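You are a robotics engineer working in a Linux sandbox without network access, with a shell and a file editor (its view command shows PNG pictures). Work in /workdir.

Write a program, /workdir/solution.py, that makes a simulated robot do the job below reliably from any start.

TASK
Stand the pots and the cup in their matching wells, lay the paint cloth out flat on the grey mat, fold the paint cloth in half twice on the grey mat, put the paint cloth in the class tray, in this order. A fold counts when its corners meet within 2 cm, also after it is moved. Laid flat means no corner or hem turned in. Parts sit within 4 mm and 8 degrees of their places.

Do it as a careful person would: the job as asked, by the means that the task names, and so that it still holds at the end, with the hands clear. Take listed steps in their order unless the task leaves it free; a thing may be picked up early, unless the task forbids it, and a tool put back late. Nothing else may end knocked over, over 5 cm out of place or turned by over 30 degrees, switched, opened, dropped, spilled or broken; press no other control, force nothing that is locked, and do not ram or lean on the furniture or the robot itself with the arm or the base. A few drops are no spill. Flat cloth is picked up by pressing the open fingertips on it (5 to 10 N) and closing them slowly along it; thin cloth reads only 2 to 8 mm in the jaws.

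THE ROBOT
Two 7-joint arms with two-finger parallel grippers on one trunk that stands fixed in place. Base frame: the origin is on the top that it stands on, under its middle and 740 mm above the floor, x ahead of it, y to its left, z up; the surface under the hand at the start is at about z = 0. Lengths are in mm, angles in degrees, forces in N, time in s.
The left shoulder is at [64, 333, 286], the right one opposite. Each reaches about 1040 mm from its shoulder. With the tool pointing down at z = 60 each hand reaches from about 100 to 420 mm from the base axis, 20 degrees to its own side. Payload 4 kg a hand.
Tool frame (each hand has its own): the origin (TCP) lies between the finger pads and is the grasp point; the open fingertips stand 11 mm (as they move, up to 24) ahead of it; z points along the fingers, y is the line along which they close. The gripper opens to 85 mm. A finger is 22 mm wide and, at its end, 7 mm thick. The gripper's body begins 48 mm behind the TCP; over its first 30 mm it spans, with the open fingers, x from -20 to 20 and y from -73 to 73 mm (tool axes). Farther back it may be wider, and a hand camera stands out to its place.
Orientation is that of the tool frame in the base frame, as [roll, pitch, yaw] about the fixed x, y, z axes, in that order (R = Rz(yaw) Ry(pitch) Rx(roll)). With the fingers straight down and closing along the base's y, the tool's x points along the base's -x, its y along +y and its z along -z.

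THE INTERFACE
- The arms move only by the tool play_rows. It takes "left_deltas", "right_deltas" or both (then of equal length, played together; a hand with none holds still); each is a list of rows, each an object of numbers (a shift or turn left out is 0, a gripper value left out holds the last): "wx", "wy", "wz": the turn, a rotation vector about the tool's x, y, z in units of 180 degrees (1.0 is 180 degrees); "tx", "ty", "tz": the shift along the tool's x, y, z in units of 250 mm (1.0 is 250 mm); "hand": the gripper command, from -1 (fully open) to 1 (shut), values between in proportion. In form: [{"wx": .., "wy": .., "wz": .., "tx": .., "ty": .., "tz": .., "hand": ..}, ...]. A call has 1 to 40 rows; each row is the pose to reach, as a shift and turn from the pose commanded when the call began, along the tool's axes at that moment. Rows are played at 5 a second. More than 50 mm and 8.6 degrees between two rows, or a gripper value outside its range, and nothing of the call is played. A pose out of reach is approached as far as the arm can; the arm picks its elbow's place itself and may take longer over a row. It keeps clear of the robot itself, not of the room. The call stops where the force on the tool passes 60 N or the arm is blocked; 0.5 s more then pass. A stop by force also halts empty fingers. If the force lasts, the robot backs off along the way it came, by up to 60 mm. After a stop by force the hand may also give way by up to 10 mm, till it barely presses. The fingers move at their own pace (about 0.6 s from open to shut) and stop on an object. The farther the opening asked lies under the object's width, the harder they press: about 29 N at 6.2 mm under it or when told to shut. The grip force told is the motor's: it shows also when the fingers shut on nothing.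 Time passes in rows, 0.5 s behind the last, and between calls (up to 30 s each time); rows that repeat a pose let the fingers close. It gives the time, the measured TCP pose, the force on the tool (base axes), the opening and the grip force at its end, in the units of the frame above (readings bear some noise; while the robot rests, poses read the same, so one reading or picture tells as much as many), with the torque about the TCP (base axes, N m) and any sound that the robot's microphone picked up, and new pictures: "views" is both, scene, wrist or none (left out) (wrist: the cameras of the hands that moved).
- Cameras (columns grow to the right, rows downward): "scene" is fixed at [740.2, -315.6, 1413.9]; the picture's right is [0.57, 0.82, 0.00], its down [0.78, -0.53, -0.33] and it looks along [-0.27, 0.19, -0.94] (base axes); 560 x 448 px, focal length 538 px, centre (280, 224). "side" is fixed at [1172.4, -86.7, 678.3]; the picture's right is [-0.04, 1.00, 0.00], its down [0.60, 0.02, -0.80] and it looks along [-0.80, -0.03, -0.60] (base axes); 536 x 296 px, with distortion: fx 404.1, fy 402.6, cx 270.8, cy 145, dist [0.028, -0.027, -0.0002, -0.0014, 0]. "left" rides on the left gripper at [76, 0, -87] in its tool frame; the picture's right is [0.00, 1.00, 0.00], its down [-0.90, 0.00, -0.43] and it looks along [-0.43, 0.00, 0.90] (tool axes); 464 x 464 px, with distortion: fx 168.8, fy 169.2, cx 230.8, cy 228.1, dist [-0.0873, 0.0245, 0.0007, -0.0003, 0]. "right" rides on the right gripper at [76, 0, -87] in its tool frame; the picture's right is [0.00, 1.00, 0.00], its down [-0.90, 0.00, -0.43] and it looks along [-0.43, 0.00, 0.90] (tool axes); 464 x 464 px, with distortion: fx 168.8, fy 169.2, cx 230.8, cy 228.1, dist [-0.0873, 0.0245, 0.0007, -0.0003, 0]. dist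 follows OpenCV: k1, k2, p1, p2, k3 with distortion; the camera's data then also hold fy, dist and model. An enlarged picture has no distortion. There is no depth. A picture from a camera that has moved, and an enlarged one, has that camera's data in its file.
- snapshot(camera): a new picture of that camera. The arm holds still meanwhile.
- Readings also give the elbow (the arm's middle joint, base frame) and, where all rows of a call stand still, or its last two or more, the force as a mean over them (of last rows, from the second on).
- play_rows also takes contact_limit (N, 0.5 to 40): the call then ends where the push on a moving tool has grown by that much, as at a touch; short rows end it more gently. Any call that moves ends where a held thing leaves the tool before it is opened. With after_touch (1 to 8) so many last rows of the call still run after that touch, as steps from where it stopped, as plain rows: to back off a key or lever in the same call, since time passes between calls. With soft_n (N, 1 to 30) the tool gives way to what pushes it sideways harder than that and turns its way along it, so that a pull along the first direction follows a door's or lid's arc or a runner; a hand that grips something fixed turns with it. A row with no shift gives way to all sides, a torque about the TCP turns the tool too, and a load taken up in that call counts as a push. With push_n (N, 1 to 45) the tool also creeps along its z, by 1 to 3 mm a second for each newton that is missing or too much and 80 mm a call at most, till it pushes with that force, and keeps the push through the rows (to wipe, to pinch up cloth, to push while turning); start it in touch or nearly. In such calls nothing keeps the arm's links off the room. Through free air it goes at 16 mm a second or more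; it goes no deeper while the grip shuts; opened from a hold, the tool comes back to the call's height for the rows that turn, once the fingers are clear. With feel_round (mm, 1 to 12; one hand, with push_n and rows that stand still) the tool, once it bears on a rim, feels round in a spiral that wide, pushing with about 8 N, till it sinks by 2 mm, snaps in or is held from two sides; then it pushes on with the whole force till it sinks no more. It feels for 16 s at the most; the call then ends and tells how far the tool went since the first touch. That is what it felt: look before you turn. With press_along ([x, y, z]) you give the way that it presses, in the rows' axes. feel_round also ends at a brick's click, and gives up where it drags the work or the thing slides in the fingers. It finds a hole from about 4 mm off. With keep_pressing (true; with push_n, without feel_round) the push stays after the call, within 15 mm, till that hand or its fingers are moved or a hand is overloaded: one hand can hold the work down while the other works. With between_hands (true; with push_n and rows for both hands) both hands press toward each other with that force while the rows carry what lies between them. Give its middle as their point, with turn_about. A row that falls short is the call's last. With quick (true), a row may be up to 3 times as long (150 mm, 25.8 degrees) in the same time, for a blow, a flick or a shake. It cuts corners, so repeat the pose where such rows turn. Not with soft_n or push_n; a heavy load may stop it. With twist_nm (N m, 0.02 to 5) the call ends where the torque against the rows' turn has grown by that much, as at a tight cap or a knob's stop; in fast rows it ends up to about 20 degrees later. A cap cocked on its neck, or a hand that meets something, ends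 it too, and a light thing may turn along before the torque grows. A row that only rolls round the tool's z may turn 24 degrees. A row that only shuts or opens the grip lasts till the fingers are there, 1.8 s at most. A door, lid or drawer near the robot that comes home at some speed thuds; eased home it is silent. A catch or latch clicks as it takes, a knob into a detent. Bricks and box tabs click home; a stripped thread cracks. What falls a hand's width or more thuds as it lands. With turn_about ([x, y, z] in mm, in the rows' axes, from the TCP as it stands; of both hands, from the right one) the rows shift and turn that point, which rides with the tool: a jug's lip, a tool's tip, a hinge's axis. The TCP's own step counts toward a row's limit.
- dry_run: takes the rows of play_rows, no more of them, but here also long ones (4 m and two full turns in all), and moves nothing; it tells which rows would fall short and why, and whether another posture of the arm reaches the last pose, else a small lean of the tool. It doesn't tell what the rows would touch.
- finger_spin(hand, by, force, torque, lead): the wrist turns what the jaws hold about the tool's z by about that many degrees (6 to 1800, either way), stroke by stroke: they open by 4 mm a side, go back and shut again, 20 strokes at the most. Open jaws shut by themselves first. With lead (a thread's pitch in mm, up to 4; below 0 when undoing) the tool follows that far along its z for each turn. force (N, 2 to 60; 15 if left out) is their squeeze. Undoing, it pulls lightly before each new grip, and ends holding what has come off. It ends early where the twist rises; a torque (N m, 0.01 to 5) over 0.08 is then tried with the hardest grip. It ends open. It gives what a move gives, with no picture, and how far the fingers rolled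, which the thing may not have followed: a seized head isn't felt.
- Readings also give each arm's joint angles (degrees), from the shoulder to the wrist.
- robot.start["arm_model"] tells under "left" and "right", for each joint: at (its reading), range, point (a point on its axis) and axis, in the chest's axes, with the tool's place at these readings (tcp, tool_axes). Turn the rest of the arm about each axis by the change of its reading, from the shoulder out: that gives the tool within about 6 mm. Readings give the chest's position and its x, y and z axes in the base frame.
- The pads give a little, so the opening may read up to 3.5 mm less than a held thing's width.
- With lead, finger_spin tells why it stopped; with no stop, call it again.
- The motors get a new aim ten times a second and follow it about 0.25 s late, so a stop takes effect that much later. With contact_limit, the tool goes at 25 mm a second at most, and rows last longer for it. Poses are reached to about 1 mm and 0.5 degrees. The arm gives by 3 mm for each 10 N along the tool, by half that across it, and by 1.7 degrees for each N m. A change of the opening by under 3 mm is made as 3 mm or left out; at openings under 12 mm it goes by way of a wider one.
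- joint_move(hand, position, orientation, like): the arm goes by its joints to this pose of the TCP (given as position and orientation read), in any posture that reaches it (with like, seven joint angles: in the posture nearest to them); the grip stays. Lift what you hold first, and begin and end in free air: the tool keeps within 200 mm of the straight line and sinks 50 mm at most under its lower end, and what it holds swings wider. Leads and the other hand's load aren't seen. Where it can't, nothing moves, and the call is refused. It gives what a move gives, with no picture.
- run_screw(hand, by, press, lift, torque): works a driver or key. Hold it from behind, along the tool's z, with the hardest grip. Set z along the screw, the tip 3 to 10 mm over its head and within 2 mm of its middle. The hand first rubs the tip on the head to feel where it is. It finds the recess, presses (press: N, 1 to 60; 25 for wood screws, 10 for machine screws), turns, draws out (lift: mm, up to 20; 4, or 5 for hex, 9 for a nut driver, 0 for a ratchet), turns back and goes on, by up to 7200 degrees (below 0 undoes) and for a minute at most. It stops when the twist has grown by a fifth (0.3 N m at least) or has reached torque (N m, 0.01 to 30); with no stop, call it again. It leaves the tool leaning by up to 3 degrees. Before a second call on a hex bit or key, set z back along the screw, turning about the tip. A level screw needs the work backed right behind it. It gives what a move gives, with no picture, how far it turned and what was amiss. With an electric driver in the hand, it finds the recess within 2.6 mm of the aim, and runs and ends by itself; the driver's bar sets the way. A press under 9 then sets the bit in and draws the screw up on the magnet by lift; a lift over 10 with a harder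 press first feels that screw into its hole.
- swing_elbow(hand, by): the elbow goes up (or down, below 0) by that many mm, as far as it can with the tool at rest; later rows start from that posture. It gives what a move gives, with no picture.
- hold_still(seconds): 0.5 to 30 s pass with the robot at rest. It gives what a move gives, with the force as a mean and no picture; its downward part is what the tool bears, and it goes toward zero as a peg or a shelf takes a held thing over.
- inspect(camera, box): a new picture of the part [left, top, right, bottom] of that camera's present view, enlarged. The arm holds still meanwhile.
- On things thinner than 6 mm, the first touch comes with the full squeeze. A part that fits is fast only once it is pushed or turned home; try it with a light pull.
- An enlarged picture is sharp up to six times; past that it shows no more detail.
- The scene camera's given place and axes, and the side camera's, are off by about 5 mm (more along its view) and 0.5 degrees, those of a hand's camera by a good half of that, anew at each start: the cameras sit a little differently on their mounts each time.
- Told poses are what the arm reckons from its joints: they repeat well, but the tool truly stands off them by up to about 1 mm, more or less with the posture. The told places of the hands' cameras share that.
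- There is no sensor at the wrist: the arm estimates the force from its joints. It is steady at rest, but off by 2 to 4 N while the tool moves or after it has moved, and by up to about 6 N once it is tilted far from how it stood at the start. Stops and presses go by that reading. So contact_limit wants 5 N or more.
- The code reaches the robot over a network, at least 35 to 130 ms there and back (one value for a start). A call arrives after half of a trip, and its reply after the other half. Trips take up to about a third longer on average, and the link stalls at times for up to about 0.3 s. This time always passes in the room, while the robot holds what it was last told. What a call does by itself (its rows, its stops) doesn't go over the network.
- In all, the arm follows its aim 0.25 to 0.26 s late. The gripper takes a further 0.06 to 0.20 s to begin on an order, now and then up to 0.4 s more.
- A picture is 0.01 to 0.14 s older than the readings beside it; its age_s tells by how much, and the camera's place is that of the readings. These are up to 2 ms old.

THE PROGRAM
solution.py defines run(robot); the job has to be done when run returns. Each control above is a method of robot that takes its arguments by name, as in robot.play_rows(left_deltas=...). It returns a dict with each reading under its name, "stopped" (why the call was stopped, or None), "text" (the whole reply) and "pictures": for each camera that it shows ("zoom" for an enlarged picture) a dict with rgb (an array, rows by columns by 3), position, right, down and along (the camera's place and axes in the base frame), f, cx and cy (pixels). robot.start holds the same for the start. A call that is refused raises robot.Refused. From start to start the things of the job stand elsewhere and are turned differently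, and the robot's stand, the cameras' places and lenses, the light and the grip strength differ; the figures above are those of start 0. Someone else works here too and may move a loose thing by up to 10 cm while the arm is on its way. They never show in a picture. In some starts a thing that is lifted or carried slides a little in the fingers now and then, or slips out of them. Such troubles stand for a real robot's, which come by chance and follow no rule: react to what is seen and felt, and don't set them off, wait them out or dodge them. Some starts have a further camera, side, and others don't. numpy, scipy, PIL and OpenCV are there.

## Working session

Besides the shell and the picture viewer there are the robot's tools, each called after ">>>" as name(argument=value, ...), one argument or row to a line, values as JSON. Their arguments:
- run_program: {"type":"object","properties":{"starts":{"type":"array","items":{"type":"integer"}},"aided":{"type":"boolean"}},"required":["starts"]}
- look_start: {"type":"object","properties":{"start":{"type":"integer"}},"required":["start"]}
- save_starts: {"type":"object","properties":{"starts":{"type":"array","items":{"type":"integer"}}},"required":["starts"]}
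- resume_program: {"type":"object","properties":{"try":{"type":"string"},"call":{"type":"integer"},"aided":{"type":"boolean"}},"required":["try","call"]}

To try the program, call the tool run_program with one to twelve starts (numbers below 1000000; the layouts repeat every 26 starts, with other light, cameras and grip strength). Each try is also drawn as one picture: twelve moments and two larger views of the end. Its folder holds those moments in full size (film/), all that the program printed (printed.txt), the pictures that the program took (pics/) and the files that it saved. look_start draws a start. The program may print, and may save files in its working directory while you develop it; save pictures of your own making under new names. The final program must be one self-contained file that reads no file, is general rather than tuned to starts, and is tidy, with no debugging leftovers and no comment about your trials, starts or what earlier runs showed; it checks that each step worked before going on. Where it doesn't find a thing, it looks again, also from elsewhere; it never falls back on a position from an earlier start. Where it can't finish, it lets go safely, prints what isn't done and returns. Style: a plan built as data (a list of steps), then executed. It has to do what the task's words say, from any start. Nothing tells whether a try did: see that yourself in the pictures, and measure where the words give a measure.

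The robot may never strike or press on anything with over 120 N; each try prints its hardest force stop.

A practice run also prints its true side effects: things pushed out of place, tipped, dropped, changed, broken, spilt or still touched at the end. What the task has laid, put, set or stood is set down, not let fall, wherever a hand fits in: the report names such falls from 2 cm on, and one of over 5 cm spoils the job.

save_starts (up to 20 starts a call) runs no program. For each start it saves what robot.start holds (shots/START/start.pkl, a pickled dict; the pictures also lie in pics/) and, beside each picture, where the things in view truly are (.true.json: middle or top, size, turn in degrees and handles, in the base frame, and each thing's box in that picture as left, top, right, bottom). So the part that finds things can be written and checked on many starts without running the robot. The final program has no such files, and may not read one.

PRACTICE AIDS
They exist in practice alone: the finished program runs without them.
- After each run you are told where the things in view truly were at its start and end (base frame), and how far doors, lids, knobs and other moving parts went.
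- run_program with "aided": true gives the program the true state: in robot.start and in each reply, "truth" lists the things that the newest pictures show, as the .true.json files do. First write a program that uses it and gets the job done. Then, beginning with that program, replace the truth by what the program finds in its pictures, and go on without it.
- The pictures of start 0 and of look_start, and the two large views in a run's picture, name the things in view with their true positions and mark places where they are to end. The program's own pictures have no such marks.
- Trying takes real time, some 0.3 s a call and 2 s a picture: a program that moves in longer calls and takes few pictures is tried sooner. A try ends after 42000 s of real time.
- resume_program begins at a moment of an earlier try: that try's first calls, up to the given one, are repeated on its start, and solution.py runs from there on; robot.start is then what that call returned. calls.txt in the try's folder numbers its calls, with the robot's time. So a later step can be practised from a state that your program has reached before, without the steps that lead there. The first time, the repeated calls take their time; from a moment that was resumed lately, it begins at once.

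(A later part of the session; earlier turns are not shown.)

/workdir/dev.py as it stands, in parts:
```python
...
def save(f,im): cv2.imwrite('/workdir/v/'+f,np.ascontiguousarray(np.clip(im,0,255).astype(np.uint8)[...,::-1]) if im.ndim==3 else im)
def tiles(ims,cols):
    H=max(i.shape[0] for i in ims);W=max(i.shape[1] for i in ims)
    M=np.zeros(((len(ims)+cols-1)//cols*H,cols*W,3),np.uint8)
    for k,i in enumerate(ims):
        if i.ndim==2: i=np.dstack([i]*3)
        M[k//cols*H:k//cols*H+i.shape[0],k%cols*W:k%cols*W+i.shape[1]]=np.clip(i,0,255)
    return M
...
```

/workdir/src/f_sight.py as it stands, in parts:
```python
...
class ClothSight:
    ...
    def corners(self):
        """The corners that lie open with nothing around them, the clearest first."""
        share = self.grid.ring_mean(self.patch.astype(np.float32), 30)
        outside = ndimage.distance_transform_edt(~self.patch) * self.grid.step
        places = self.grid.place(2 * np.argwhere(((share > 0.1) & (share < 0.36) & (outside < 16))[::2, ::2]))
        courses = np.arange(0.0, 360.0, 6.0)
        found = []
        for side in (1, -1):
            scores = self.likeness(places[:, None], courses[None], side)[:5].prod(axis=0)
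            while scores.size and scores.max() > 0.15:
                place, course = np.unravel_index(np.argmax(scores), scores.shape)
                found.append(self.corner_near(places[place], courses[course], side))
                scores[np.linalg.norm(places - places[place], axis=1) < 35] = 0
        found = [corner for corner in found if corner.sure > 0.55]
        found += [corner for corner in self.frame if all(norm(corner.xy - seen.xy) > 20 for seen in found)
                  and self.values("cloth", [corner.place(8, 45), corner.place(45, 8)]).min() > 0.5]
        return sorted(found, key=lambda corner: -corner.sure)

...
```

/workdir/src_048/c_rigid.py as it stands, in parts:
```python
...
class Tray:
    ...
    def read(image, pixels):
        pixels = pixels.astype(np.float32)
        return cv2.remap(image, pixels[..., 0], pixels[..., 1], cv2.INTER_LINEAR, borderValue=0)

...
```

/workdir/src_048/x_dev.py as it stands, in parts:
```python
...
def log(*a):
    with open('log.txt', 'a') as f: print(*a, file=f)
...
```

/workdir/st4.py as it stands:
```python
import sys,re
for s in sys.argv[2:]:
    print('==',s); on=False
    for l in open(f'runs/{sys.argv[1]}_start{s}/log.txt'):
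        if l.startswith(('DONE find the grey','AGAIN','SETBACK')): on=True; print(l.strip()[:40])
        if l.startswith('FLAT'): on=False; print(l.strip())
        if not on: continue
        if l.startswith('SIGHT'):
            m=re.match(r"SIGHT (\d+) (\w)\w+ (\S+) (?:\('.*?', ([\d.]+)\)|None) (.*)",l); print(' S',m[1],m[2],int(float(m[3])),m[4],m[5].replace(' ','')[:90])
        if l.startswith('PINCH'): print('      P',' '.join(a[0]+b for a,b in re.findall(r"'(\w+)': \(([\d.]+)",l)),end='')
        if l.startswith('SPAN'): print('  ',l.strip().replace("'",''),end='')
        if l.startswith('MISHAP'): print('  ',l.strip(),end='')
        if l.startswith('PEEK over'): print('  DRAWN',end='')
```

```bash
cd /workdir && python3 st4.py 049 235 236 239 241 242 244 251 252 257 | sed -E 's/np.float32//g; s/MISHAP the hands found no way to take the cloth/NOWAY/g; s/left: //; s/right: //; s/ +/ /g; s/,1\.0\)/)/g' | cut -c1-330
```

```text
== 235
DONE find the grey mat 123.3
 S 1 r 128 0.28 [(3,7,-1,0.83,0.9)]
 P l3.2 S 2 r 163 0.42 [(1,3,-1,0.99),(1,100,1,0.93,0.8)]
 P r3.2 SPAN diagonal 439 {0.68, 0.99} S 3 l 196 0.51 [(0,4,1,0.98),(3,47,-1,0.93,0.8),(2,2,-1,0.8)]
 P l2.8 SPAN long 377 {0.98, 0.84} S 4 r 232 0.72 [(2,2,-1,1.0),(1,37,1,0.93),(3,19,1,1.0,0.7)]
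 DRAWN S 5 r 251 1.0 [(1,3,1,1.0),(0,3,-1,1.0),(2,2,-1,0.99),(3,19,1,1.0,0.6)]
 P l5.3 r3.7 SPAN long 376 {0.7, 0.69} S 6 r 286 0.77 [(0,2,1,1.0),(1,3,-1,0.99),(2,51,1,0.83,0.3)]
 DRAWN S 7 r 305 1.0 [(1,2,-1,1.0),(2,2,1,1.0),(3,2,-1,0.99),(0,2,1,0.99)]
FLAT 305.6 1.0
SETBACK fold the cloth a second time 376
 S 10 r 378 0.26 [(1,137,-1,0.98),(0,7,1,0.93)]
 S 11 r 380 0.26 [(1,138,-1,0.99),(0,9,1,0.94,0.9)]
 P l6.9 S 12 r 417 0.17 [(3,2,1,0.91)]
 NOWAY S 13 r 437 0.18 [(2,4,1,1.0),(3,50,-1,0.83,0.7)]
 P l12.9 S 14 r 471 0.59 [(3,9,1,1.0),(0,2,-1,0.99)]
 P r3.7 SPAN diagonal 366 {-0.45, 0.69} S 15 l 503 0.36 [(3,21,-1,0.86)]
 P l2.3 MISHAP the cloth left the right hand S 16 r 542 0.51 [(1,12,-1,1.0,0.9)]
 P r4.4 MISHAP the cloth left the right hand S 17 r 585 0.42 [(1,6,-1,1.0),(1,114,1,0.97,0.3)]
 P r4.4 MISHAP the cloth left the right hand S 18 r 627 0.28 []
 P l12.9 S 19 r 657 0.34 [(1,4,1,0.8)]
 P r3.7 MISHAP the cloth left the right hand S 20 r 703 0.36 [(2,2,1,1.0),(1,2,1,0.7)]
 P r3.7 SPAN diagonal 385 {(-0.21), 0.4} S 21 l 748 0.33 [(1,19,-1,0.56)]
 P l6.4 SPAN diagonal 337 {(-0.19), 0.25} S 22 l 777 0.31 [(0,4,-1,0.73),(1,25,-1,0.6)]
 P l3.7 SPAN long 378 {0.43, 0.1} S 23 r 811 0.12 []
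 NOWAY S 24 r 834 0.36 [(1,51,-1,0.93)]
 P r3.2 SPAN diagonal 420 {0.28, 0.45} S 25 l 864 0.52 [(1,3,-1,0.97),(3,17,1,0.99,0.0)]
 P l3.9 SPAN diagonal 326 {0.69, 0.3} S 26 r 898 0.74 [(0,2,1,0.99),(1,2,-1,0.99),(2,67,1,0.6,0.9)]
 S 27 r 904 0.79 [(0,1,1,0.99),(1,2,-1,0.99),(3,43,-1,0.91),(2,67,1,0.6,0.9)]
 P l3.7 r2.3 SPAN long 379 {0.69, 0.99}== 236
DONE find the grey mat 138.2
 S 1 r 145 0.29 []
 P l5.5 S 2 r 186 0.36 [(1,3,-1,1.0)]
 P r2.9 SPAN diagonal 296 {(-0.12), 1.0} S 3 l 240 0.36 [(3,8,-1,0.86),(3,73,1,0.92,0.0)]
 P l3.1 SPAN diagonal 437 {0.86, 0.85} S 4 r 277 0.5 [(2,5,1,0.99),(0,4,-1,0.85),(0,75,1,0.57)]
 P r3.6 SPAN long 368 {0.71, 0.69} S 5 r 319 0.67 [(1,3,-1,0.99),(0,2,1,0.99),(2,31,1,0.96)]
 DRAWN S 6 r 347 0.99 [(0,1,1,0.99),(3,1,-1,0.98),(1,2,-1,0.97),(2,4,1,0.55)]
 S 7 r 358 0.99 [(0,1,1,0.99),(3,1,-1,0.98),(1,2,-1,0.97),(2,6,np.float64(1.0),0.9,0.0)]
 P l3.6 r4.3 SPAN long 375 {0.68, 0.6} S 8 r 401 0.8 [(1,2,-1,1.0),(0,1,1,1.0)]
 DRAWN S 9 r 428 0.99 [(3,2,-1,1.0),(0,1,1,0.99),(1,2,-1,0.97),(2,4,np.float64(1.0),0.9,0.0)]
 S 10 r 439 0.99 [(0,1,1,0.99),(3,1,-1,0.99),(1,2,-1,0.97),(2,3,np.float64(1.0),0.9,0.0)]
 P l3.1 r4.8 SPAN short 254 {0.97, 0.6} S 11 r 479 0.81 [(0,2,-1,0.97),(3,2,1,0.84)]
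 DRAWN S 12 r 505 1.0 [(2,3,-1,1.0),(1,1,1,0.99),(3,2,1,0.99),(0,1,-1,0.99)]
FLAT 505.9 1.0
SETBACK fold the cloth a second time 601
 S 15 r 604 0.35 [(3,17,1,0.94,0.0)]
 S 16 r 606 0.35 [(3,17,1,0.94,0.0)]
 P l5.3 S 17 r 643 0.25 [(2,5,-1,0.71)]
 P r4.1 SPAN diagonal 234 {-0.45, 0.41} S 18 l 688 0.41 [(0,2,1,0.99),(3,92,-1,0.97)]
 P l3.6 SPAN diagonal 438 {0.69, 0.26} S 19 r 725 0.41 [(3,2,1,0.99),(1,1,-1,0.67)]
 P r0.0 MISHAP the cloth left the right hand S 20 r 738 0.41 [(3,2,1,0.99),(1,4,-1,0.61)]
 P r0.0 MISHAP the cloth left the right hand S 21 r 773 0.34 [(2,3,-1,0.99),(2,138,1,0.97,0.0)]
 P r3.1 SPAN diagonal 439 {0.54, 0.99} S 22 l 809 0.53 [(1,5,-1,0.96),(3,5,1,0.72),(2,16,1,0.58)]
 P l4.1 SPAN long 376 {0.42, 0.84} S 23 l 844 0.09 []
 NOWAY S 24 l 866 0.33 [(0,4,-1,0.75),(1,7,1,0.56)]
 P l3.6 SPAN diagonal 439 {0.45, 0.69} S 25 l 904 0.42 [(1,5,-1,0.89)]
 P l3.6 MISHAP the cloth left the right hand S 26 r 948 0.42 [(3,35,-1,0.98)]
 P r7.7 MISHAP the cloth left the right hand S 27 r 992 0.44 [(3,1,-1,1.0),(0,115,1,0.97,0.3)]
== 239
DONE find the grey mat 143.1
 S 1 r 148 0.29 [(1,33,-1,0.75)]
 P l3.6 S 2 r 185 0.56 [(1,1,-1,1.0)]
 P r2.5 SPAN diagonal 407 {(-0.07), 1.0} S 3 l 215 0.59 [(0,4,1,0.98),(3,11,-1,0.88)]
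 P l3.1 SPAN long 382 {0.98, 0.85} S 4 r 251 0.72 [(3,8,1,1.0),(2,4,-1,0.99),(1,44,1,0.84)]
 DRAWN S 5 r 271 1.0 [(3,8,1,0.99),(0,3,-1,0.98),(2,3,-1,0.98),(1,3,1,0.97)]
FLAT 271.0 1.0
AGAIN 406.1
 S 9 r 411 0.27 [(3,131,-1,0.95)]
 P r3.9 S 10 l 442 0.24 [(3,37,1,0.95),(0,48,-1,0.94)]
 P l2.5 SPAN diagonal 268 {0.95, -0.45} S 11 r 487 0.37 [(1,122,-1,0.64),(2,4,1,0.63)]
 P r4.5 SPAN diagonal 369 {0.8, 0.34} S 12 r 523 0.41 [(3,5,1,1.0)]
 P r5.9 SPAN diagonal 358 {0.65, 0.15} S 13 r 558 0.42 [(3,4,1,0.99),(1,16,1,0.63)]
 P r3.9 SPAN diagonal 243 {0.5, (-0.26)} S 14 r 605 0.33 [(1,71,-1,0.93),(2,2,1,0.84)]
 P r6.4 SPAN diagonal 374 {0.35, 0.63} S 15 l 642 0.48 [(3,2,1,1.0),(2,9,-1,0.96),(0,38,-1,0.66)]
 P l4.8 SPAN long 385 {0.7, 0.48} S 16 r 679 0.13 []
 NOWAY S 17 r 702 0.39 [(2,33,1,1.0)]
 P r10.4 SPAN diagonal 402 {0.55, 0.15} S 18 r 731 0.46 [(0,4,1,0.99),(2,14,1,0.91,0.8)]
 P r4.8 SPAN diagonal 363 {0.4, (0.06)} S 19 r 767 0.51 [(0,4,1,0.99),(2,5,1,0.93)]
 P r9.2 SPAN diagonal 366 {0.25, (0.08)} S 20 r 798 0.39 [(0,5,1,0.97),(1,4,-1,0.62)]
 S 21 r 804 0.41 [(0,4,1,0.78),(3,95,-1,0.64,0.9),(1,4,-1,0.57)]
 P l3.9 r3.6 SPAN long 374 {0.48, 0.27} S 22 r 842 0.7 [(3,6,1,1.0),(1,43,1,0.79),(2,7,-1,0.73)]
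 DRAWN S 23 r 864 0.99 [(3,6,1,0.99),(0,4,-1,0.96),(2,8,-1,0.93),(1,4,1,0.86)]
 P l3.1 r3.1 SPAN long 382 {0.99, 0.93} S 24 r 899 0.82 [(1,2,-1,0.99),(0,6,1,0.99),(2,52,1,0.86),(3,21,-1,0.85,0.3)]
 DRAWN S 25 r 919 1.0 [(0,5,1,0.99),(3,4,-1,0.99),(1,3,-1,0.97),(2,0,1,0.94)]
FLAT 919.0 1.0
== 241
DONE find the grey mat 136.9
 S 1 r 142 0.3 []
 P l3.5 S 2 r 178 0.63 [(1,4,-1,1.0),(2,32,1,1.0)]
 P r2.4 SPAN diagonal 401 {-0.0, 1.0} S 3 l 205 0.64 [(0,2,1,0.98),(3,5,-1,0.79)]
 P l2.8 SPAN long 367 {0.98, 0.85} S 4 r 240 0.77 [(2,4,-1,1.0),(3,0,1,1.0),(0,37,-1,0.77,0.4)]
 DRAWN S 5 r 260 0.99 [(1,2,1,1.0),(0,2,-1,1.0),(3,1,1,1.0),(2,4,-1,1.0)]
FLAT 260.6 0.99
AGAIN 382.1
 S 9 r 385 0.25 [(3,135,-1,1.0),(1,3,1,0.98)]
 P r2.8 S 10 l 420 0.45 [(0,4,1,0.82),(1,51,1,0.7),(1,90,-1,0.67),(3,4,-1,0.63)]
 P l3.8 SPAN diagonal 272 {0.52, -0.15} S 11 r 458 0.24 []
 P r3.1 SPAN diagonal 391 {0.37, 0.45} S 12 l 495 0.35 [(1,2,-1,0.97),(3,3,1,0.62,0.9)]
 P l3.5 SPAN diagonal 337 {0.32, 0.3} S 13 r 534 0.33 [(1,2,-1,1.0)]
 P r2.8 SPAN diagonal 329 {0.17, 1.0} S 14 l 568 0.31 [(3,71,1,0.95),(1,14,1,0.73,0.9)]
 P l3.1 SPAN long 386 {0.95, 0.85} S 15 r 604 0.11 [(0,3,1,0.9),(1,20,-1,0.74)]
 NOWAY S 16 r 627 0.31 [(1,5,-1,1.0),(2,45,1,0.96)]
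 P r3.1 SPAN diagonal 425 {0.8, 1.0} S 17 l 661 0.5 [(2,4,-1,0.92),(3,5,1,0.62),(3,90,-1,0.61),(0,41,1,0.86,0.0)]
 P l2.8 SPAN long 386 {0.86, 0.85} S 18 r 696 0.71 [(3,2,1,1.0),(2,2,-1,1.0),(1,48,1,0.91)]
 DRAWN S 19 r 716 1.0 [(0,4,-1,1.0),(3,3,1,1.0),(1,6,1,1.0),(2,2,-1,0.99)]
FLAT 716.1 1.0
== 242
DONE find the grey mat 270.9
 S 1 r 276 0.27 [(3,6,-1,0.74),(1,17,-1,0.73)]
 P l2.3 S 2 r 309 0.55 [(2,79,1,1.0),(1,3,-1,1.0)]
 P r2.3 SPAN diagonal 438 {0.59, 1.0} S 3 l 347 0.52 [(0,3,1,0.98),(2,4,-1,0.96),(3,32,-1,0.81)]
 P l2.3 SPAN long 373 {0.98, 0.85} S 4 r 380 0.8 [(2,4,-1,0.99),(3,18,1,0.99,0.8),(1,30,1,0.92),(0,15,-1,0.74,0.5)]
 DRAWN S 5 r 400 0.99 [(0,1,-1,1.0),(2,4,-1,1.0),(1,5,1,0.99),(3,18,1,0.99,0.9)]
FLAT 400.6 0.99
AGAIN 519.9
 S 9 r 523 0.25 [(2,4,1,1.0),(3,138,-1,0.95)]
 P r7.2 S 10 l 560 0.26 [(0,1,-1,0.96)]
 P l2.9 SPAN diagonal 165 {0.96, -0.45} NOWAY NOWAY NOWAY S 11 r 619 0.28 []
 P l3.5 S 12 r 653 0.39 [(0,124,1,1.0),(0,0,-1,0.95)]
 P r2.9 SPAN diagonal 368 {-0.0, 0.95} S 13 l 688 0.5 [(3,28,-1,0.89,0.2),(1,28,1,0.93,0.0)]
 P l2.3 SPAN long 379 {0.93, 0.8} S 14 r 722 0.74 [(2,1,1,0.99),(3,27,-1,1.0,0.0),(0,39,1,0.83,0.1),(1,40,-1,0.71,0.5)]
 DRAWN S 15 r 741 1.0 [(2,2,1,1.0),(1,3,-1,1.0),(0,2,1,1.0),(3,27,-1,0.99,0.0)]
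 P l2.3 r2.3 SPAN short 256 {1.0, 0.99} S 16 r 776 0.84 [(2,3,1,0.93),(1,27,-1,1.0,0.0)]
 DRAWN S 17 r 798 1.0 [(0,2,1,1.0),(3,6,-1,0.99),(2,3,1,0.98),(1,28,-1,1.0,0.0)]
 P l2.3 r2.3 SPAN long 372 {1.0, 1.0} S 18 r 830 0.78 [(3,9,1,1.0),(2,4,-1,1.0),(1,48,1,0.77),(0,34,-1,0.72,0.7)]
 DRAWN S 19 r 851 1.0 [(0,4,-1,1.0),(3,10,1,1.0),(2,6,-1,0.98),(1,21,1,0.99,0.6)]
 P l2.3 r2.3 SPAN long 376 {1.0, 0.99} S 20 r 887 0.79 [(2,5,-1,1.0),(3,10,1,0.99),(1,33,1,0.9),(0,4,-1,0.74,0.5)]
 DRAWN S 21 r 907 1.0 [(2,4,-1,1.0),(3,10,1,1.0),(0,0,-1,0.99),(1,23,1,0.98,0.0)]
 P l2.3 r2.3 SPAN short 261 {1.0, 0.98} S 22 r 943 0.84 [(3,4,-1,0.99),(0,4,1,0.92)]
 DRAWN S 23 r 973 1.0 [(2,4,1,1.0),(1,8,-1,1.0),(0,4,1,0.99),(3,4,-1,0.95)]
FLAT 973.8 1.0
SETBACK fold the cloth a second time 109
 S 26 r 1105 0.35 [(0,2,1,1.0)]
 S 27 r 1114 0.35 [(0,2,1,0.99)]
 P l8.4 S 28 r 1155 0.34 [(2,1,1,1.0),(1,115,-1,0.99)]
== 244
DONE find the grey mat 180.3
 S 1 r 185 0.3 [(3,7,-1,0.8)]
 P l2.9 S 2 r 221 0.41 [(1,3,-1,1.0),(2,42,1,1.0)]
 P r2.3 SPAN diagonal 439 {0.65, 1.0} S 3 l 250 0.55 [(0,5,1,0.99),(3,41,-1,0.8),(2,4,-1,0.75)]
 P l2.3 SPAN long 378 {0.99, 0.85} S 4 r 281 0.72 [(3,3,1,1.0),(2,0,-1,0.99),(1,50,1,0.89)]
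 DRAWN S 5 r 300 1.0 [(0,3,-1,1.0),(3,2,1,1.0),(1,1,1,1.0),(2,1,-1,0.99)]
FLAT 300.7 1.0
AGAIN 425.3
 S 9 r 427 0.25 [(3,133,-1,0.99),(1,5,1,0.97)]
 P l2.9 S 10 r 464 0.38 [(3,2,1,1.0),(0,115,-1,0.98)]
 P r3.2 SPAN diagonal 353 {-0.15, 1.0} S 11 l 501 0.55 [(2,4,-1,0.98),(1,74,1,0.61)]
 P l3.6 SPAN long 376 {0.68, 0.85} S 12 l 534 0.73 [(0,4,-1,1.0),(1,5,1,1.0),(2,16,-1,0.97),(3,38,1,0.55)]
 DRAWN S 13 r 553 1.0 [(2,6,-1,1.0),(0,3,-1,1.0),(1,2,1,0.99),(3,3,1,0.97)]
FLAT 553.6 1.0
SETBACK fold the cloth a second time 633
 S 16 r 635 0.28 [(0,118,-1,0.72)]
 S 17 r 638 0.28 []
 P l2.0 S 18 r 669 0.49 [(1,28,-1,1.0),(2,7,1,0.99),(0,95,-1,0.62)]
 P r3.6 SPAN diagonal 340 {-0.15, 0.7} S 19 l 704 0.38 [(2,5,-1,0.77)]
 P l5.9 SPAN diagonal 349 {(0.12), 0.55} S 20 l 743 0.47 [(2,3,-1,0.97)]
 P l3.2 SPAN diagonal 294 {(0.13), 0.4} S 21 l 788 0.44 [(3,4,-1,1.0),(0,4,1,0.87)]
 P l2.3 SPAN diagonal 437 {1.0, 0.25} S 22 r 820 0.44 [(0,3,-1,0.96),(2,8,1,0.76),(1,4,-1,0.65)]
 P r0.0 MISHAP the cloth left the right hand S 23 r 835 0.44 [(0,4,-1,0.96),(1,6,-1,0.66)]
 P r3.6 SPAN diagonal 322 {0.85, 0.1} S 24 r 869 0.7 [(0,3,-1,1.0),(1,3,1,0.84)]
 P r4.0 SPAN diagonal 437 {0.7, 0.54} S 25 r 903 0.44 [(0,4,-1,1.0),(3,46,1,0.59)]
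 P r4.9 SPAN diagonal 395 {0.55, (0.13)} S 26 r 938 0.48 [(0,3,-1,1.0)]
 P r5.2 SPAN diagonal 376 {0.4, (0.13)} S 27 r 972 0.58 [(0,5,-1,1.0),(3,40,1,0.7,0.9)]
 P r2.0 SPAN diagonal 177 {0.25, 0.42}== 251
DONE find the grey mat 135.3
 S 1 r 139 0.31 [(3,8,-1,0.96)]
 P l4.4 S 2 r 175 0.39 [(1,3,-1,1.0),(1,128,1,0.96,0.9)]
 P r2.3 SPAN diagonal 438 {0.51, 1.0} S 3 l 204 0.55 [(0,2,1,0.97),(3,38,-1,0.98,0.3),(2,3,-1,0.72)]
 P l3.7 SPAN long 376 {0.67, 0.85} S 4 l 238 0.75 [(2,4,-1,1.0),(0,55,-1,0.97),(3,21,1,0.98,0.6)]
 DRAWN S 5 r 259 1.0 [(1,4,1,1.0),(2,2,-1,1.0),(0,4,-1,1.0),(3,23,1,0.99,0.5)]
 P l3.9 r3.9 SPAN long 373 {0.69, 0.7} S 6 l 295 0.79 [(0,3,1,1.0),(1,6,-1,1.0),(3,15,-1,0.85,0.9)]
 DRAWN S 7 r 313 1.0 [(3,4,-1,1.0),(2,4,1,1.0),(0,3,1,1.0),(1,4,-1,0.99)]
FLAT 313.7 1.0
AGAIN 432.2
 S 11 r 435 0.27 [(2,5,1,0.98),(1,138,-1,0.97)]
 P r10.8 S 12 l 466 0.27 [(3,3,-1,0.98)]
 P l7.1 SPAN diagonal 200 {0.68, -0.45} NOWAY NOWAY NOWAY S 13 r 522 0.29 [(1,2,-1,0.69)]
 P l4.4 S 14 r 557 0.43 [(3,5,-1,1.0),(3,145,1,0.97)]
 NOWAY S 15 r 579 0.44 [(3,5,-1,0.99),(0,133,1,0.97)]
 NOWAY S 16 r 601 0.45 [(3,5,-1,1.0),(0,130,1,1.0)]
 NOWAY S 17 r 621 0.31 []
 P l7.6 S 18 r 657 0.47 [(3,4,-1,1.0),(0,112,1,0.98)]
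 P r3.2 SPAN diagonal 400 {(-0.03), 1.0} S 19 l 690 0.53 [(2,2,1,0.99),(0,2,-1,0.71)]
 P l4.4 SPAN long 383 {0.69, 0.85} S 20 l 723 0.74 [(0,3,-1,1.0),(1,6,1,0.97),(2,38,-1,0.95)]
 DRAWN S 21 r 744 1.0 [(2,6,-1,1.0),(3,4,1,1.0),(1,6,1,0.99),(0,2,-1,0.97)]
FLAT 744.7 1.0
SETBACK fold the cloth a second time 826
 S 24 r 829 0.35 [(3,10,1,0.77),(0,4,-1,0.61)]
 S 25 r 831 0.35 [(3,10,1,0.77),(0,3,-1,0.61)]
 P l4.8 S 26 r 867 0.31 [(2,2,1,0.87),(2,7,1,0.83)]
 P r4.8 MISHAP the cloth left the right hand S 27 r 912 0.23 [(2,4,1,0.85)]
 NOWAY S 28 r 933 0.5 [(1,4,-1,0.99),(2,8,1,0.8)]
 P r4.4 SPAN diagonal 339 {-0.6, 0.69}== 252
DONE find the grey mat 143.7
 S 1 r 148 0.29 [(3,7,-1,0.81,0.9)]
 P l4.0 S 2 r 185 0.4 [(1,7,-1,0.97),(2,47,1,0.95)]
 P r2.5 SPAN diagonal 438 {0.36, 0.97} S 3 l 214 0.53 [(0,2,1,0.97),(2,0,-1,0.93)]
 P l4.0 SPAN long 383 {0.67, 0.82} S 4 l 255 0.78 [(3,5,1,1.0),(2,3,-1,0.99),(0,44,-1,0.97)]
 DRAWN S 5 r 276 1.0 [(1,2,1,1.0),(2,4,-1,1.0),(0,1,-1,1.0),(3,4,1,1.0)]
FLAT 276.9 1.0
AGAIN 395.3
 S 9 r 399 0.27 [(1,5,1,1.0),(3,134,-1,0.98)]
 P r6.1 S 10 l 434 0.28 [(0,30,-1,0.76)]
 P l14.4 SPAN diagonal 260 {0.46, -0.45} NOWAY NOWAY NOWAY S 11 r 485 0.24 []
 P l13.0 S 12 r 517 0.35 []
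 P r2.9 SPAN diagonal 321 {(-0.06), 0.39} S 13 l 549 0.49 [(3,21,1,0.92)]
 P l3.2 MISHAP the cloth left the left hand S 14 l 591 0.26 [(0,56,-1,0.99),(3,27,1,0.78)]
 P l11.2 SPAN diagonal 364 {0.48, 0.09} S 15 r 619 0.44 [(2,4,-1,1.0),(1,47,1,0.86),(0,5,1,0.81)]
 P r4.0 SPAN long 385 {0.33, 0.7} S 16 l 654 0.1 []
 NOWAY S 17 l 675 0.37 [(3,40,-1,0.77)]
 P l4.0 SPAN diagonal 394 {0.12, 0.55} S 18 l 704 0.39 [(1,5,-1,0.89)]
 P l4.3 SPAN diagonal 354 {(-0.0), 0.4} S 19 l 742 0.45 [(1,6,-1,0.98),(3,26,1,0.83,0.3)]
 P l4.0 SPAN long 383 {0.53, 0.25} S 20 r 778 0.74 [(0,3,1,1.0),(1,7,-1,1.0),(2,3,1,0.82,0.6),(3,31,-1,0.71,0.7)]
 DRAWN S 21 r 798 1.0 [(1,8,-1,1.0),(2,1,1,1.0),(0,1,1,1.0),(3,3,-1,0.99)]
FLAT 798.6 1.0
== 257
DONE find the grey mat 135.1
 S 1 r 140 0.27 [(3,6,-1,0.7)]
 P r2.3 S 2 l 174 0.31 []
 P l3.4 SPAN diagonal 403 {0.45, 0.55} S 3 l 203 0.44 [(0,4,-1,1.0)]
 P l3.4 SPAN diagonal 328 {(0.24), 0.4} S 4 l 238 0.45 [(0,4,-1,0.99),(2,36,1,0.94),(3,26,1,0.56)]
 P l4.2 SPAN diagonal 368 {0.64, 0.25} S 5 r 271 0.29 [(1,50,1,0.86),(2,29,-1,0.71,0.9)]
 P r4.2 SPAN diagonal 342 {0.49, (-0.09)} S 6 r 308 0.33 [(3,4,-1,0.8)]
 P r2.7 SPAN long 368 {0.34, 0.8} S 7 l 344 0.15 []
 NOWAY S 8 l 366 0.51 [(1,3,1,1.0),(2,59,-1,0.95)]
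 P l2.7 SPAN diagonal 439 {1.0, 0.65} S 9 r 401 0.42 [(0,4,-1,0.99)]
 P r2.7 SPAN long 375 {0.85, 0.99} S 10 l 435 0.68 [(3,5,-1,1.0),(2,3,1,1.0),(1,46,-1,0.96,0.9)]
 DRAWN S 11 r 456 1.0 [(1,11,-1,1.0),(2,4,1,1.0),(3,6,-1,0.99),(0,6,1,0.98)]
FLAT 456.4 1.0
AGAIN 582.3
 S 15 r 586 0.26 [(2,3,1,0.99),(1,137,-1,0.97)]
 P r2.3 S 16 l 620 0.4 [(2,2,1,0.99),(1,1,1,0.9),(2,102,-1,0.95,0.3)]
 P l0.0 MISHAP the cloth left the left hand S 17 l 635 0.4 [(2,2,1,0.99),(1,2,1,0.95),(2,103,-1,0.97,0.0)]
 P l2.7 SPAN diagonal 257 {0.95, -0.15} S 18 r 678 0.48 [(3,3,1,1.0),(0,140,-1,0.97,0.3)]
 P r2.7 SPAN diagonal 437 {0.8, 1.0} S 19 l 715 0.52 [(2,3,-1,1.0),(1,1,1,0.91)]
 P l2.7 SPAN long 374 {1.0, 0.85} S 20 r 749 0.72 [(1,1,1,1.0),(0,5,-1,1.0),(3,18,1,0.97,0.9),(2,39,-1,0.66,0.8)]
 DRAWN S 21 r 769 1.0 [(2,3,-1,1.0),(3,6,1,1.0),(1,1,1,0.99),(0,4,-1,0.98)]
FLAT 769.6 1.0
```

```bash
cd /workdir && for s in 235 236 249 251 252; do echo == $s; grep -n -B9 'MISHAP the cloth left' runs/049_start$s/log.txt | grep -E 'PINCH|\. t=|SPAN|MISHAP|!' | sed -E 's/np.float(64|32)//g; s/ q\[[^]]*\]//g; s/R[0-9]+ //' | cut -c1-190 | tail -28; done
```

```text
== 235
325:MISHAP the cloth left the right hand
336-     . t=546.0 r:[582.7,152.0,70.2] F[-1,1,-3] g49.9 
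337-     . t=548.2 r:[582.1,153.1,23.2] F[-2,1,1] g49.9 
338-     . t=556.3 r:[583.5,154.2,25.9] F[0,0,6] g4.4 
339-PINCH {'right': (4.4, 6, (6.3))}
340-     . t=557.5 l:[297.7,174.9,174.4] F[1,1,0] g2.1 r:[582.0,151.9,59.6] F[0,1,-2] g3.2 
341-     . t=561.5 l:[402.4,283.8,364.3] F[-1,1,-1] g2.3 r:[400.4,-32.0,363.5] F[0,0,-2] g2.8 
342-     . t=564.2 l:[403.0,337.5,364.6] F[0,1,1] g2.3 r:[400.3,-85.5,363.3] F[1,1,-2] g0.0 
343-       ! stopped in row 12 (right hand): the held thing left the tool; the commanded pose is now the measured one
344:MISHAP the cloth left the right hand
355-     . t=588.2 r:[599.5,161.1,73.1] F[0,1,-1] g50.4 
356-     . t=590.4 r:[598.3,161.1,23.0] F[-2,-1,5] g50.8 
357-     . t=597.8 r:[598.5,160.4,26.3] F[-2,-1,7] g4.4 
358-PINCH {'right': (4.4, 7, (3.6))}
359-     . t=598.7 l:[298.3,174.7,173.6] F[0,1,0] g2.1 r:[597.4,158.8,56.7] F[0,0,-2] g3.2 
360-     . t=602.7 l:[402.9,291.2,364.5] F[0,1,1] g2.3 r:[400.6,-37.6,364.2] F[0,0,-2] g3.2 
361-     . t=605.6 l:[402.2,346.7,364.6] F[0,0,-1] g2.3 r:[400.6,-93.4,364.1] F[0,0,-1] g0.0 
362-       ! stopped in row 12 (right hand): the held thing left the tool; the commanded pose is now the measured one
363:MISHAP the cloth left the right hand
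383-     . t=662.7 r:[575.4,104.3,68.6] F[0,-1,-1] g50.4 
384-     . t=664.9 r:[575.8,103.9,22.4] F[0,0,4] g50.8 
385-     . t=673.0 r:[577.5,106.0,25.3] F[2,2,6] g3.7 
386-PINCH {'right': (3.7, 6, (4.6))}
387-     . t=674.0 l:[299.7,175.6,172.4] F[0,0,0] g4.4 r:[575.4,104.4,60.2] F[2,0,-2] g3.2 
388-     . t=677.7 l:[403.3,282.0,362.7] F[-1,0,0] g4.4 r:[399.0,-28.2,363.5] F[0,0,-2] g2.8 
389-     . t=680.8 l:[403.9,346.6,363.3] F[-1,1,-1] g3.9 r:[398.4,-92.3,363.1] F[0,1,-2] g0.0 
390-       ! stopped in row 13 (right hand): the held thing left the tool; the commanded pose is now the measured one
391:MISHAP the cloth left the right hand
== 236
391-     . t=730.8 r:[514.8,84.1,23.5] F[1,0,8] g51.1 
392-     . t=733.9 r:[515.9,84.2,27.3] F[2,0,8] g0.0 
393-PINCH {'right': (0.0, 8, (2.3))}
394:MISHAP the cloth left the right hand
395-     . t=735.6 r:[514.6,84.1,87.7] F[0,2,1] g44.9 
396-     . t=738.2 r:[397.2,113.8,360.7] F[0,1,0] g84.7 right
400-     . t=741.9 r:[506.4,83.0,69.2] F[1,3,0] g49.9 
401-     . t=744.0 r:[511.2,83.6,23.3] F[1,0,9] g50.9 
402-     . t=746.9 r:[511.5,83.6,27.2] F[2,1,7] g0.0 
403-PINCH {'right': (0.0, 7, (1.2))}
404:MISHAP the cloth left the right hand
477-     . t=912.0 l:[432.5,75.6,68.4] F[0,2,1] g49.9 
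478-     . t=914.2 l:[435.0,75.3,22.4] F[0,2,10] g50.4 
479-     . t=922.2 l:[436.8,73.8,25.6] F[2,1,5] g3.6 
480-PINCH {'left': (3.6, 5, (1.0))}
481-     . t=923.7 l:[431.6,78.3,59.0] F[3,1,-3] g2.4 r:[555.3,-43.7,59.0] F[1,4,1] g2.9 
482-     . t=927.4 l:[402.5,252.8,334.8] F[-1,2,-1] g2.4 r:[400.4,97.9,433.5] F[1,2,2] g0.0 
483-       ! stopped in row 16 (right hand): the held thing left the tool; the commanded pose is now the measured one
484:MISHAP the cloth left the right hand
495-     . t=952.1 r:[603.5,128.5,70.2] F[0,3,2] g49.9 
496-     . t=954.3 r:[601.7,129.5,23.8] F[0,1,8] g50.4 
497-     . t=962.5 r:[603.4,129.9,29.6] F[1,1,9] g7.7 
498-PINCH {'right': (7.7, 9, (2.2))}
499-     . t=963.7 l:[280.7,138.4,171.8] F[2,0,0] g2.4 r:[601.9,127.8,58.6] F[1,1,1] g4.3 
500-     . t=967.6 l:[401.3,343.8,363.6] F[0,2,1] g2.4 r:[399.2,7.6,364.2] F[2,2,1] g4.3 
501-     . t=970.4 l:[401.6,384.6,362.7] F[0,2,0] g2.4 r:[399.6,-33.6,363.8] F[0,2,1] g0.0 
502-       ! stopped in row 11 (left hand): the force on the tool changed by as much as was asked; the commanded pose now lies on the row's line, as far along as the tool got
503:MISHAP the cloth left the right hand
== 249
281-     . t=453.5 r:[584.1,49.1,69.8] F[-3,1,0] g50.4 
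282-     . t=455.8 r:[583.1,49.0,22.8] F[-4,0,9] g50.4 
283-     . t=464.0 r:[583.9,49.9,26.4] F[-2,1,4] g5.2 
284-PINCH {'right': (5.2, 4, (1.2))}
285-     . t=465.2 l:[354.1,154.8,59.9] F[2,0,-1] g4.8 r:[582.6,49.0,58.9] F[-3,1,0] g4.8 
286-     . t=469.6 l:[402.2,250.3,363.3] F[0,-1,0] g4.8 r:[399.4,3.0,363.0] F[-1,2,1] g4.4 
287-     . t=471.7 l:[402.1,286.9,362.9] F[1,-1,-1] g4.8 r:[398.7,-33.5,363.1] F[-1,-1,0] g0.0 
288-       ! stopped in row 8 (right hand): the held thing left the tool; the commanded pose is now the measured one
289:MISHAP the cloth left the right hand
== 251
639-     . t=872.1 r:[568.4,99.0,69.7] F[-1,0,-2] g49.9 
640-     . t=874.3 r:[568.0,99.0,21.7] F[-1,-1,4] g49.9 
641-     . t=882.6 r:[568.8,99.5,25.7] F[-3,0,8] g4.8 
642-PINCH {'right': (4.8, 8, (4.4))}
643-     . t=883.6 l:[356.2,155.9,59.3] F[-1,0,0] g2.8 r:[567.5,98.8,58.4] F[-1,-1,-1] g3.2 
644-     . t=887.8 l:[401.2,235.4,363.4] F[-1,-1,-1] g2.8 r:[400.8,23.0,364.5] F[-2,0,-1] g3.2 
645-     . t=890.1 l:[401.7,280.5,363.6] F[0,-1,-1] g2.8 r:[401.3,-21.5,365.4] F[-1,0,-2] g0.0 
646-       ! stopped in row 10 (right hand): the held thing left the tool; the commanded pose is now the measured one
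647:MISHAP the cloth left the right hand
== 252
501-     . t=553.1 l:[504.4,295.8,68.2] F[0,-2,1] g50.4 
502-     . t=555.3 l:[503.5,293.9,22.1] F[-2,0,9] g50.8 
503-     . t=563.0 l:[504.1,293.7,25.7] F[0,-1,6] g3.2 
504-PINCH {'left': (3.2, 6, (1.4))}
505-     . t=564.0 l:[502.8,294.6,59.8] F[-1,0,0] g3.2 r:[553.1,-32.9,58.8] F[0,0,1] g2.2 
506-     . t=568.8 l:[402.9,284.7,364.5] F[0,-1,0] g3.2 r:[401.3,-38.4,365.4] F[0,0,0] g2.2 
507-     . t=571.4 l:[403.3,335.8,364.3] F[1,0,1] g0.0 r:[401.4,-88.5,365.7] F[0,0,0] g2.2 
508-       ! stopped in row 11 (left hand): the held thing left the tool; the commanded pose is now the measured one
509:MISHAP the cloth left the left hand
```

```bash
cd /workdir && ls runs/049_start254/x*; grep -A40 TRAYPATH runs/049_start254/log.txt | grep -E 'TRAYPATH|PINCH|PIC|FOLDED|EST|\. t=' | sed -E 's/np.float(64|32)//g; s/ q\[[^]]*\]//g; s/R[0-9]+ //' | cut -c1-220 | head -24; python3 - <<'E'
import glob,cv2,numpy as np,dev
ims=[]
for d in ('254','252'):
    for f in sorted(glob.glob(f'runs/049_start{d}/x0[45]*'))+[f'runs/049_start{d}/sight{n:02d}.png' for n in ((9,10) if d=='254' else (7,8))]:
        im=cv2.imread(f)[...,::-1]; s=440/max(im.shape[:2]); im=np.ascontiguousarray(cv2.resize(im,None,fx=s,fy=s,interpolation=cv2.INTER_CUBIC))
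        cv2.putText(im,f[-28:],(2,13),0,0.5,(255,255,0),1); ims.append(im)
dev.save('a.png',dev.tiles(ims,4))
E
```

```text
runs/049_start254/x02_shut_left.png
runs/049_start254/x03_foldlift_left.png
runs/049_start254/x04_scooped_scene.png
runs/049_start254/x05_traylift_scene.png
TRAYPATH [([448.0, 59.0, 25.0], 0), ([461.0, 10.0, 42.0], 22), ([471.0, -55.0, 55.0], 46), ([526.0, -154.0, 75.0], 82), ([525.0, -224.0, 75.0], 82), ([523.0, -314.0, 45.0], 82), ([522.0, -361.0, 30.0], 82), ([522.0, -386
     . t=426.7 r:[460.2,-470.2,330.4] F[-2,2,1] g0.0 l:[592.7,124.5,39.3] F[-2,1,0] g0.0 
     . t=427.9 l:[593.0,124.6,30.4] F[0,1,4] g0.0 
     . t=432.8 r:[431.1,58.0,74.5] F[-2,0,1] g50.5 
     . t=435.0 r:[433.1,56.9,24.1] F[-1,-1,3] g50.5 
     . t=437.6 r:[453.4,59.3,27.5] F[-4,-2,8] g4.9 
PINCH {'right': (4.9, 8, (3.7))}
PIC 4 scooped 437.6 ('[[615,145,4],[615,144,5],[616,144,7],[604,141,2]]', 0.23) {'left': ([593, 116, 8], 150, 0.0), 'right': ([456, 60, 4], 97, 4.9)}
     . t=438.9 r:[456.8,59.9,48.4] F[-1,0,0] g3.4 
PIC 5 traylift 438.9 ('[[615,145,4],[615,144,5],[616,144,7],[604,141,2]]', 0.23) {'left': ([593, 116, 8], 150, 0.0), 'right': ([457, 60, 24], 96, 3.4)}
     . t=440.1 l:[592.9,124.6,78.7] F[0,1,-1] g0.0 
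     . t=442.4 r:[471.2,-55.5,79.8] F[-2,1,1] g3.4 
     . t=447.6 r:[521.5,-385.6,46.6] F[-1,0,0] g3.4 
     . t=449.6 r:[521.4,-417.9,97.2] F[-1,0,1] g29.6 
     . t=453.6 r:[446.1,-316.4,234.7] F[-1,1,-1] g84.7 l:[399.8,541.0,328.7] F[-1,2,0] g85.1 right left
FOLDED excess [-2.8  5.2 18.5  6.1] 0.269 0.993 TRUE (2, 21, 25)
EST 37.3 [ 37.3  14.8  23.5 -12.1]
     . t=455.8 r:[445.5,-313.3,235.1] F[-1,0,0] g84.7 right
FOLDED excess [ 69.1 -59.5  68.9 -38. ] 0.28 0.994 TRUE (2, 21, 25)
     . t=458.5 r:[445.8,-314.3,371.6] F[-2,0,-1] g84.7 right
FOLDED excess [-181.7   -2.6 -189.1   25.4] 0.282 0.995 TRUE (2, 21, 25)
     . t=460.8 r:[443.5,-312.1,422.1] F[-1,0,0] g84.7 right
     . t=466.9 r:[520.0,-310.5,75.1] F[-1,0,0] g50.2 
     . t=469.1 r:[520.6,-308.9,30.3] F[-2,0,12] g50.5 
```

View /workdir/v/a.png

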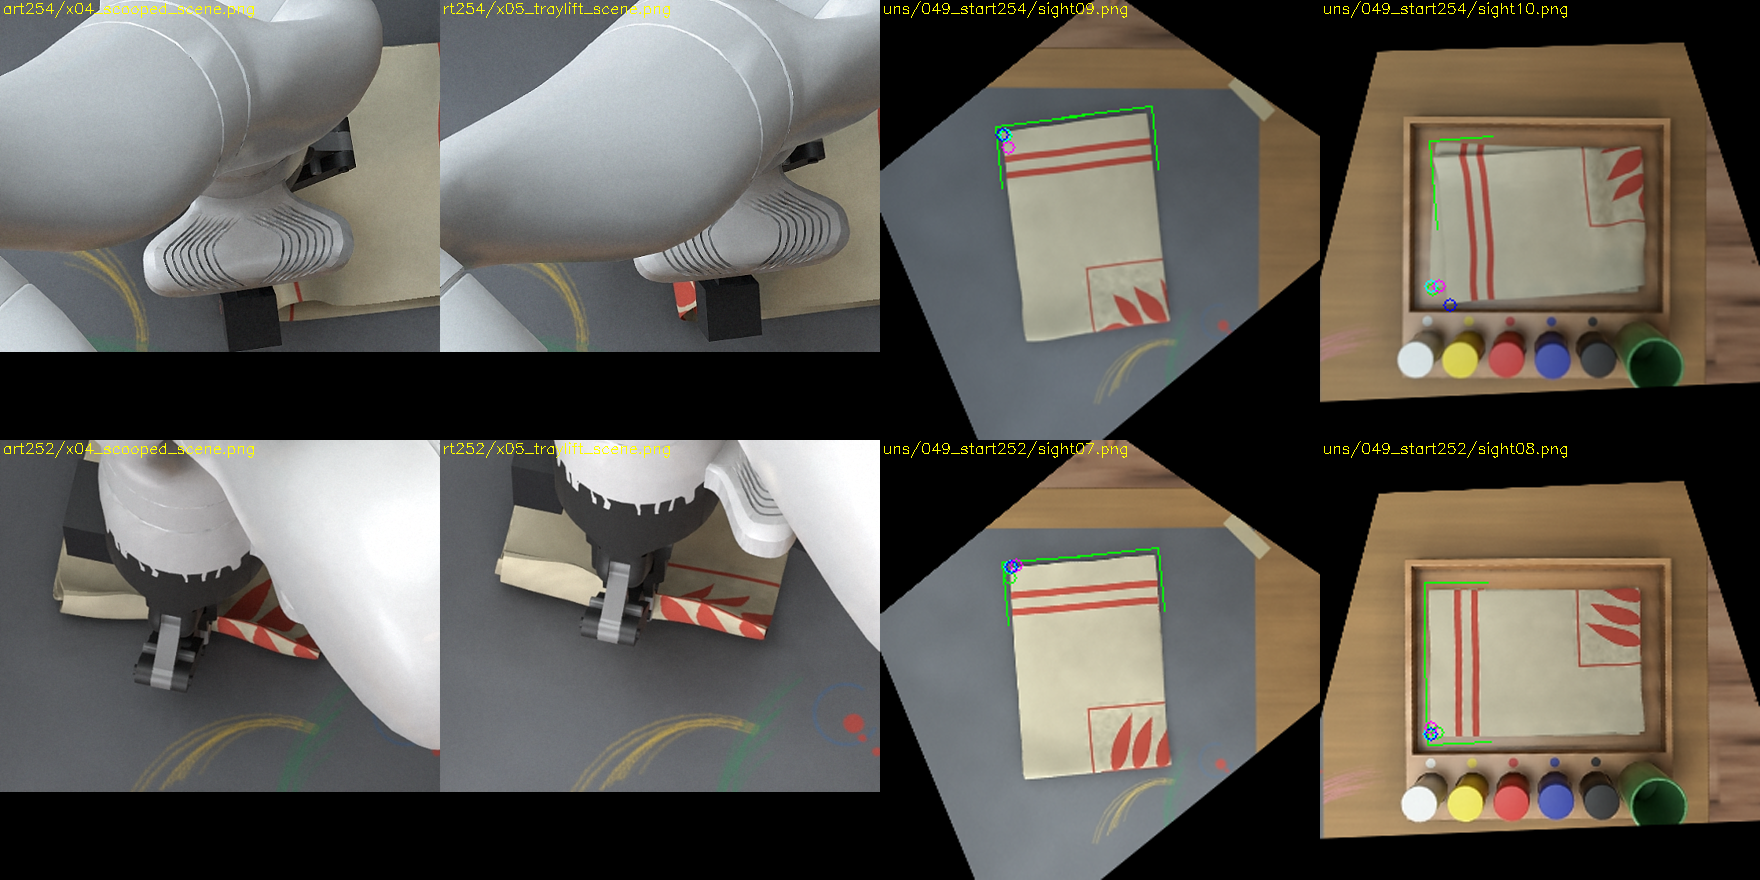

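```bash
cd /workdir && cat > t51.py <<'E'
import glob,re,sys
for run in sys.argv[1:]:
  for d in sorted(glob.glob(f'runs/{run}_*')):
    L=open(d+'/log.txt').read().split('\n'); prevT=None
    for i,l in enumerate(L):
        if l.startswith('FOLDED'):
            m=re.search(r'TRUE \((.*)\)',l); prevT=m and m[1]
        if l.startswith('TRAYPATH'):
            g=[];P=None;T=None
            for l2 in L[i+1:i+60]:
                if l2.startswith('PINCH'): P=re.sub(r'np.float64','',l2[6:])
                elif P and l2.startswith('     . ') and ' r:' in l2 and len(g)<3: g.append(re.search(r' r:.*? g([\d.]+)',l2)[1])
                if l2.startswith('FOLDED'): T=re.search(r'TRUE \((.*)\)',l2)[1]; break
            print(d[5:],prevT,'->',T,P,g)
E
python3 t51.py 047 048 049
```

```text
047_start131 11, 3, 11 -> 7, 4, 9 {'right': (6.4, 7, (4.6))} ['4.8', '4.8', '4.8']
047_start131 11, 3, 18 -> 8, 3, 15 {'right': (7.7, 7, (2.9))} ['4.0', '4.0', '4.0']
047_start132 17, 17, 18 -> 15, 11, 25 {'right': (4.4, 5, (2.1))} ['4.0', '4.0', '4.0']
047_start137 11, 1, 12 -> 11, 8, 14 {'right': (4.1, 8, (4.6))} ['3.6', '3.6', '3.6']
047_start138 15, 4, 17 -> 10, 3, 13 {'right': (4.4, 6, (4.9))} ['4.0', '4.0', '4.0']
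047_start145 1, 10, 15 -> 2, 38, 45 {'right': (6.1, 8, (2.6))} ['3.6', '3.6', '3.6']
047_start150 12, 5, 12 -> 8, 7, 12 {'right': (4.4, 5, (4.2))} ['4.0', '4.0', '4.0']
047_start153 14, 2, 14 -> 25, 3, 29 {'right': (8.4, 7, (3.5))} ['3.6', '3.6', '3.6']
047_start154 6, 5, 9 -> 2, 3, 7 {'right': (5.7, 10, (2.5))} ['4.5', '3.9', '3.9']
047_start155 16, 9, 16 -> 12, 6, 12 {'right': (6.1, 6, (4.2))} ['4.0', '4.0', '4.0']
048_start208 10, 10, 13 -> 7, 6, 8 {'right': (4.8, 6, (5.0))} ['4.1', '4.1', '4.1']
048_start208 14, 14, 15 -> 12, 4, 14 {'right': (5.2, 7, (3.6))} ['4.1', '4.1', '4.1']
048_start211 10, 9, 11 -> 8, 9, 9 {'right': (4.8, 8, (5.1))} ['4.4', '4.4', '4.4']
048_start211 3, 12, 12 -> 4, 11, 11 {'right': (6.4, 6, (3.3))} ['6.0', '3.9', '3.9']
048_start212 10, 7, 13 -> 8, 6, 10 {'right': (4.8, 6, (4.6))} ['4.4', '4.4', '4.4']
048_start214 14, 13, 16 -> 6, 5, 7 {'right': (6.7, 6, (3.1))} ['5.9', '5.9', '5.9']
048_start217 8, 7, 13 -> 7, 7, 9 {'right': (6.0, 6, (3.1))} ['4.4', '4.4', '4.4']
048_start217 10, 4, 18 -> None {'right': (4.8, 7, (2.8))} ['4.4', '45.2', '45.2']
048_start219 10, 10, 13 -> 9, 10, 12 {'right': (6.1, 7, (4.8))} ['4.4', '4.1', '4.1']
048_start220 10, 5, 13 -> 7, 4, 9 {'right': (4.4, 7, (2.3))} ['4.1', '4.1', '4.1']
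048_start222 6, 12, 12 -> 6, 10, 10 {'right': (5.6, 8, (4.8))} ['4.0', '4.0', '4.0']
048_start222 5, 15, 15 -> 5, 9, 9 {'right': (6.0, 6, (4.5))} ['4.4', '4.4', '4.4']
048_start224 11, 3, 15 -> 8, 1, 11 {'right': (5.9, 7, (4.8))} ['5.5', '5.5', '5.5']
048_start227 8, 16, 16 -> 9, 12, 12 {'right': (4.7, 6, (4.8))} ['4.0', '4.0', '4.0']
048_start229 13, 6, 16 -> 9, 6, 12 {'right': (5.5, 5, (3.6))} ['4.0', '4.0', '4.0']
049_start239 7, 6, 10 -> 5, 6, 7 {'right': (5.3, 5, (3.8))} ['4.8', '4.5', '4.5']
049_start241 11, 3, 13 -> 9, 3, 10 {'right': (5.2, 5, (4.9))} ['3.8', '3.8', '3.8']
049_start241 11, 11, 15 -> 11, 11, 12 {'right': (4.9, 6, (4.9))} ['4.5', '4.5', '4.5']
049_start242 13, 3, 16 -> 8, 3, 12 {'right': (4.3, 5, (3.3))} ['4.1', '4.1', '4.1']
049_start244 9, 5, 11 -> 7, 5, 8 {'right': (5.9, 4, (3.1))} ['4.0', '4.0', '4.0']
049_start251 1, 9, 9 -> 1, 8, 8 {'right': (4.8, 5, (5.7))} ['4.4', '4.4', '4.4']
049_start252 10, 5, 13 -> 8, 5, 8 {'right': (6.1, 5, (5.5))} ['4.7', '4.7', '4.7']
049_start252 9, 12, 14 -> 9, 9, 11 {'right': (6.1, 5, (4.8))} ['4.7', '4.3', '4.3']
049_start254 1, 13, 13 -> 2, 21, 25 {'right': (4.9, 8, (3.7))} ['3.4', '3.4', '3.4']
049_start257 14, 4, 14 -> 8, 4, 8 {'right': (6.5, 7, (4.2))} ['4.6', '4.6', '4.2']
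049_start257 2, 8, 10 -> 2, 5, 7 {'right': (4.6, 6, (4.2))} ['4.2', '4.2', '4.2']
```

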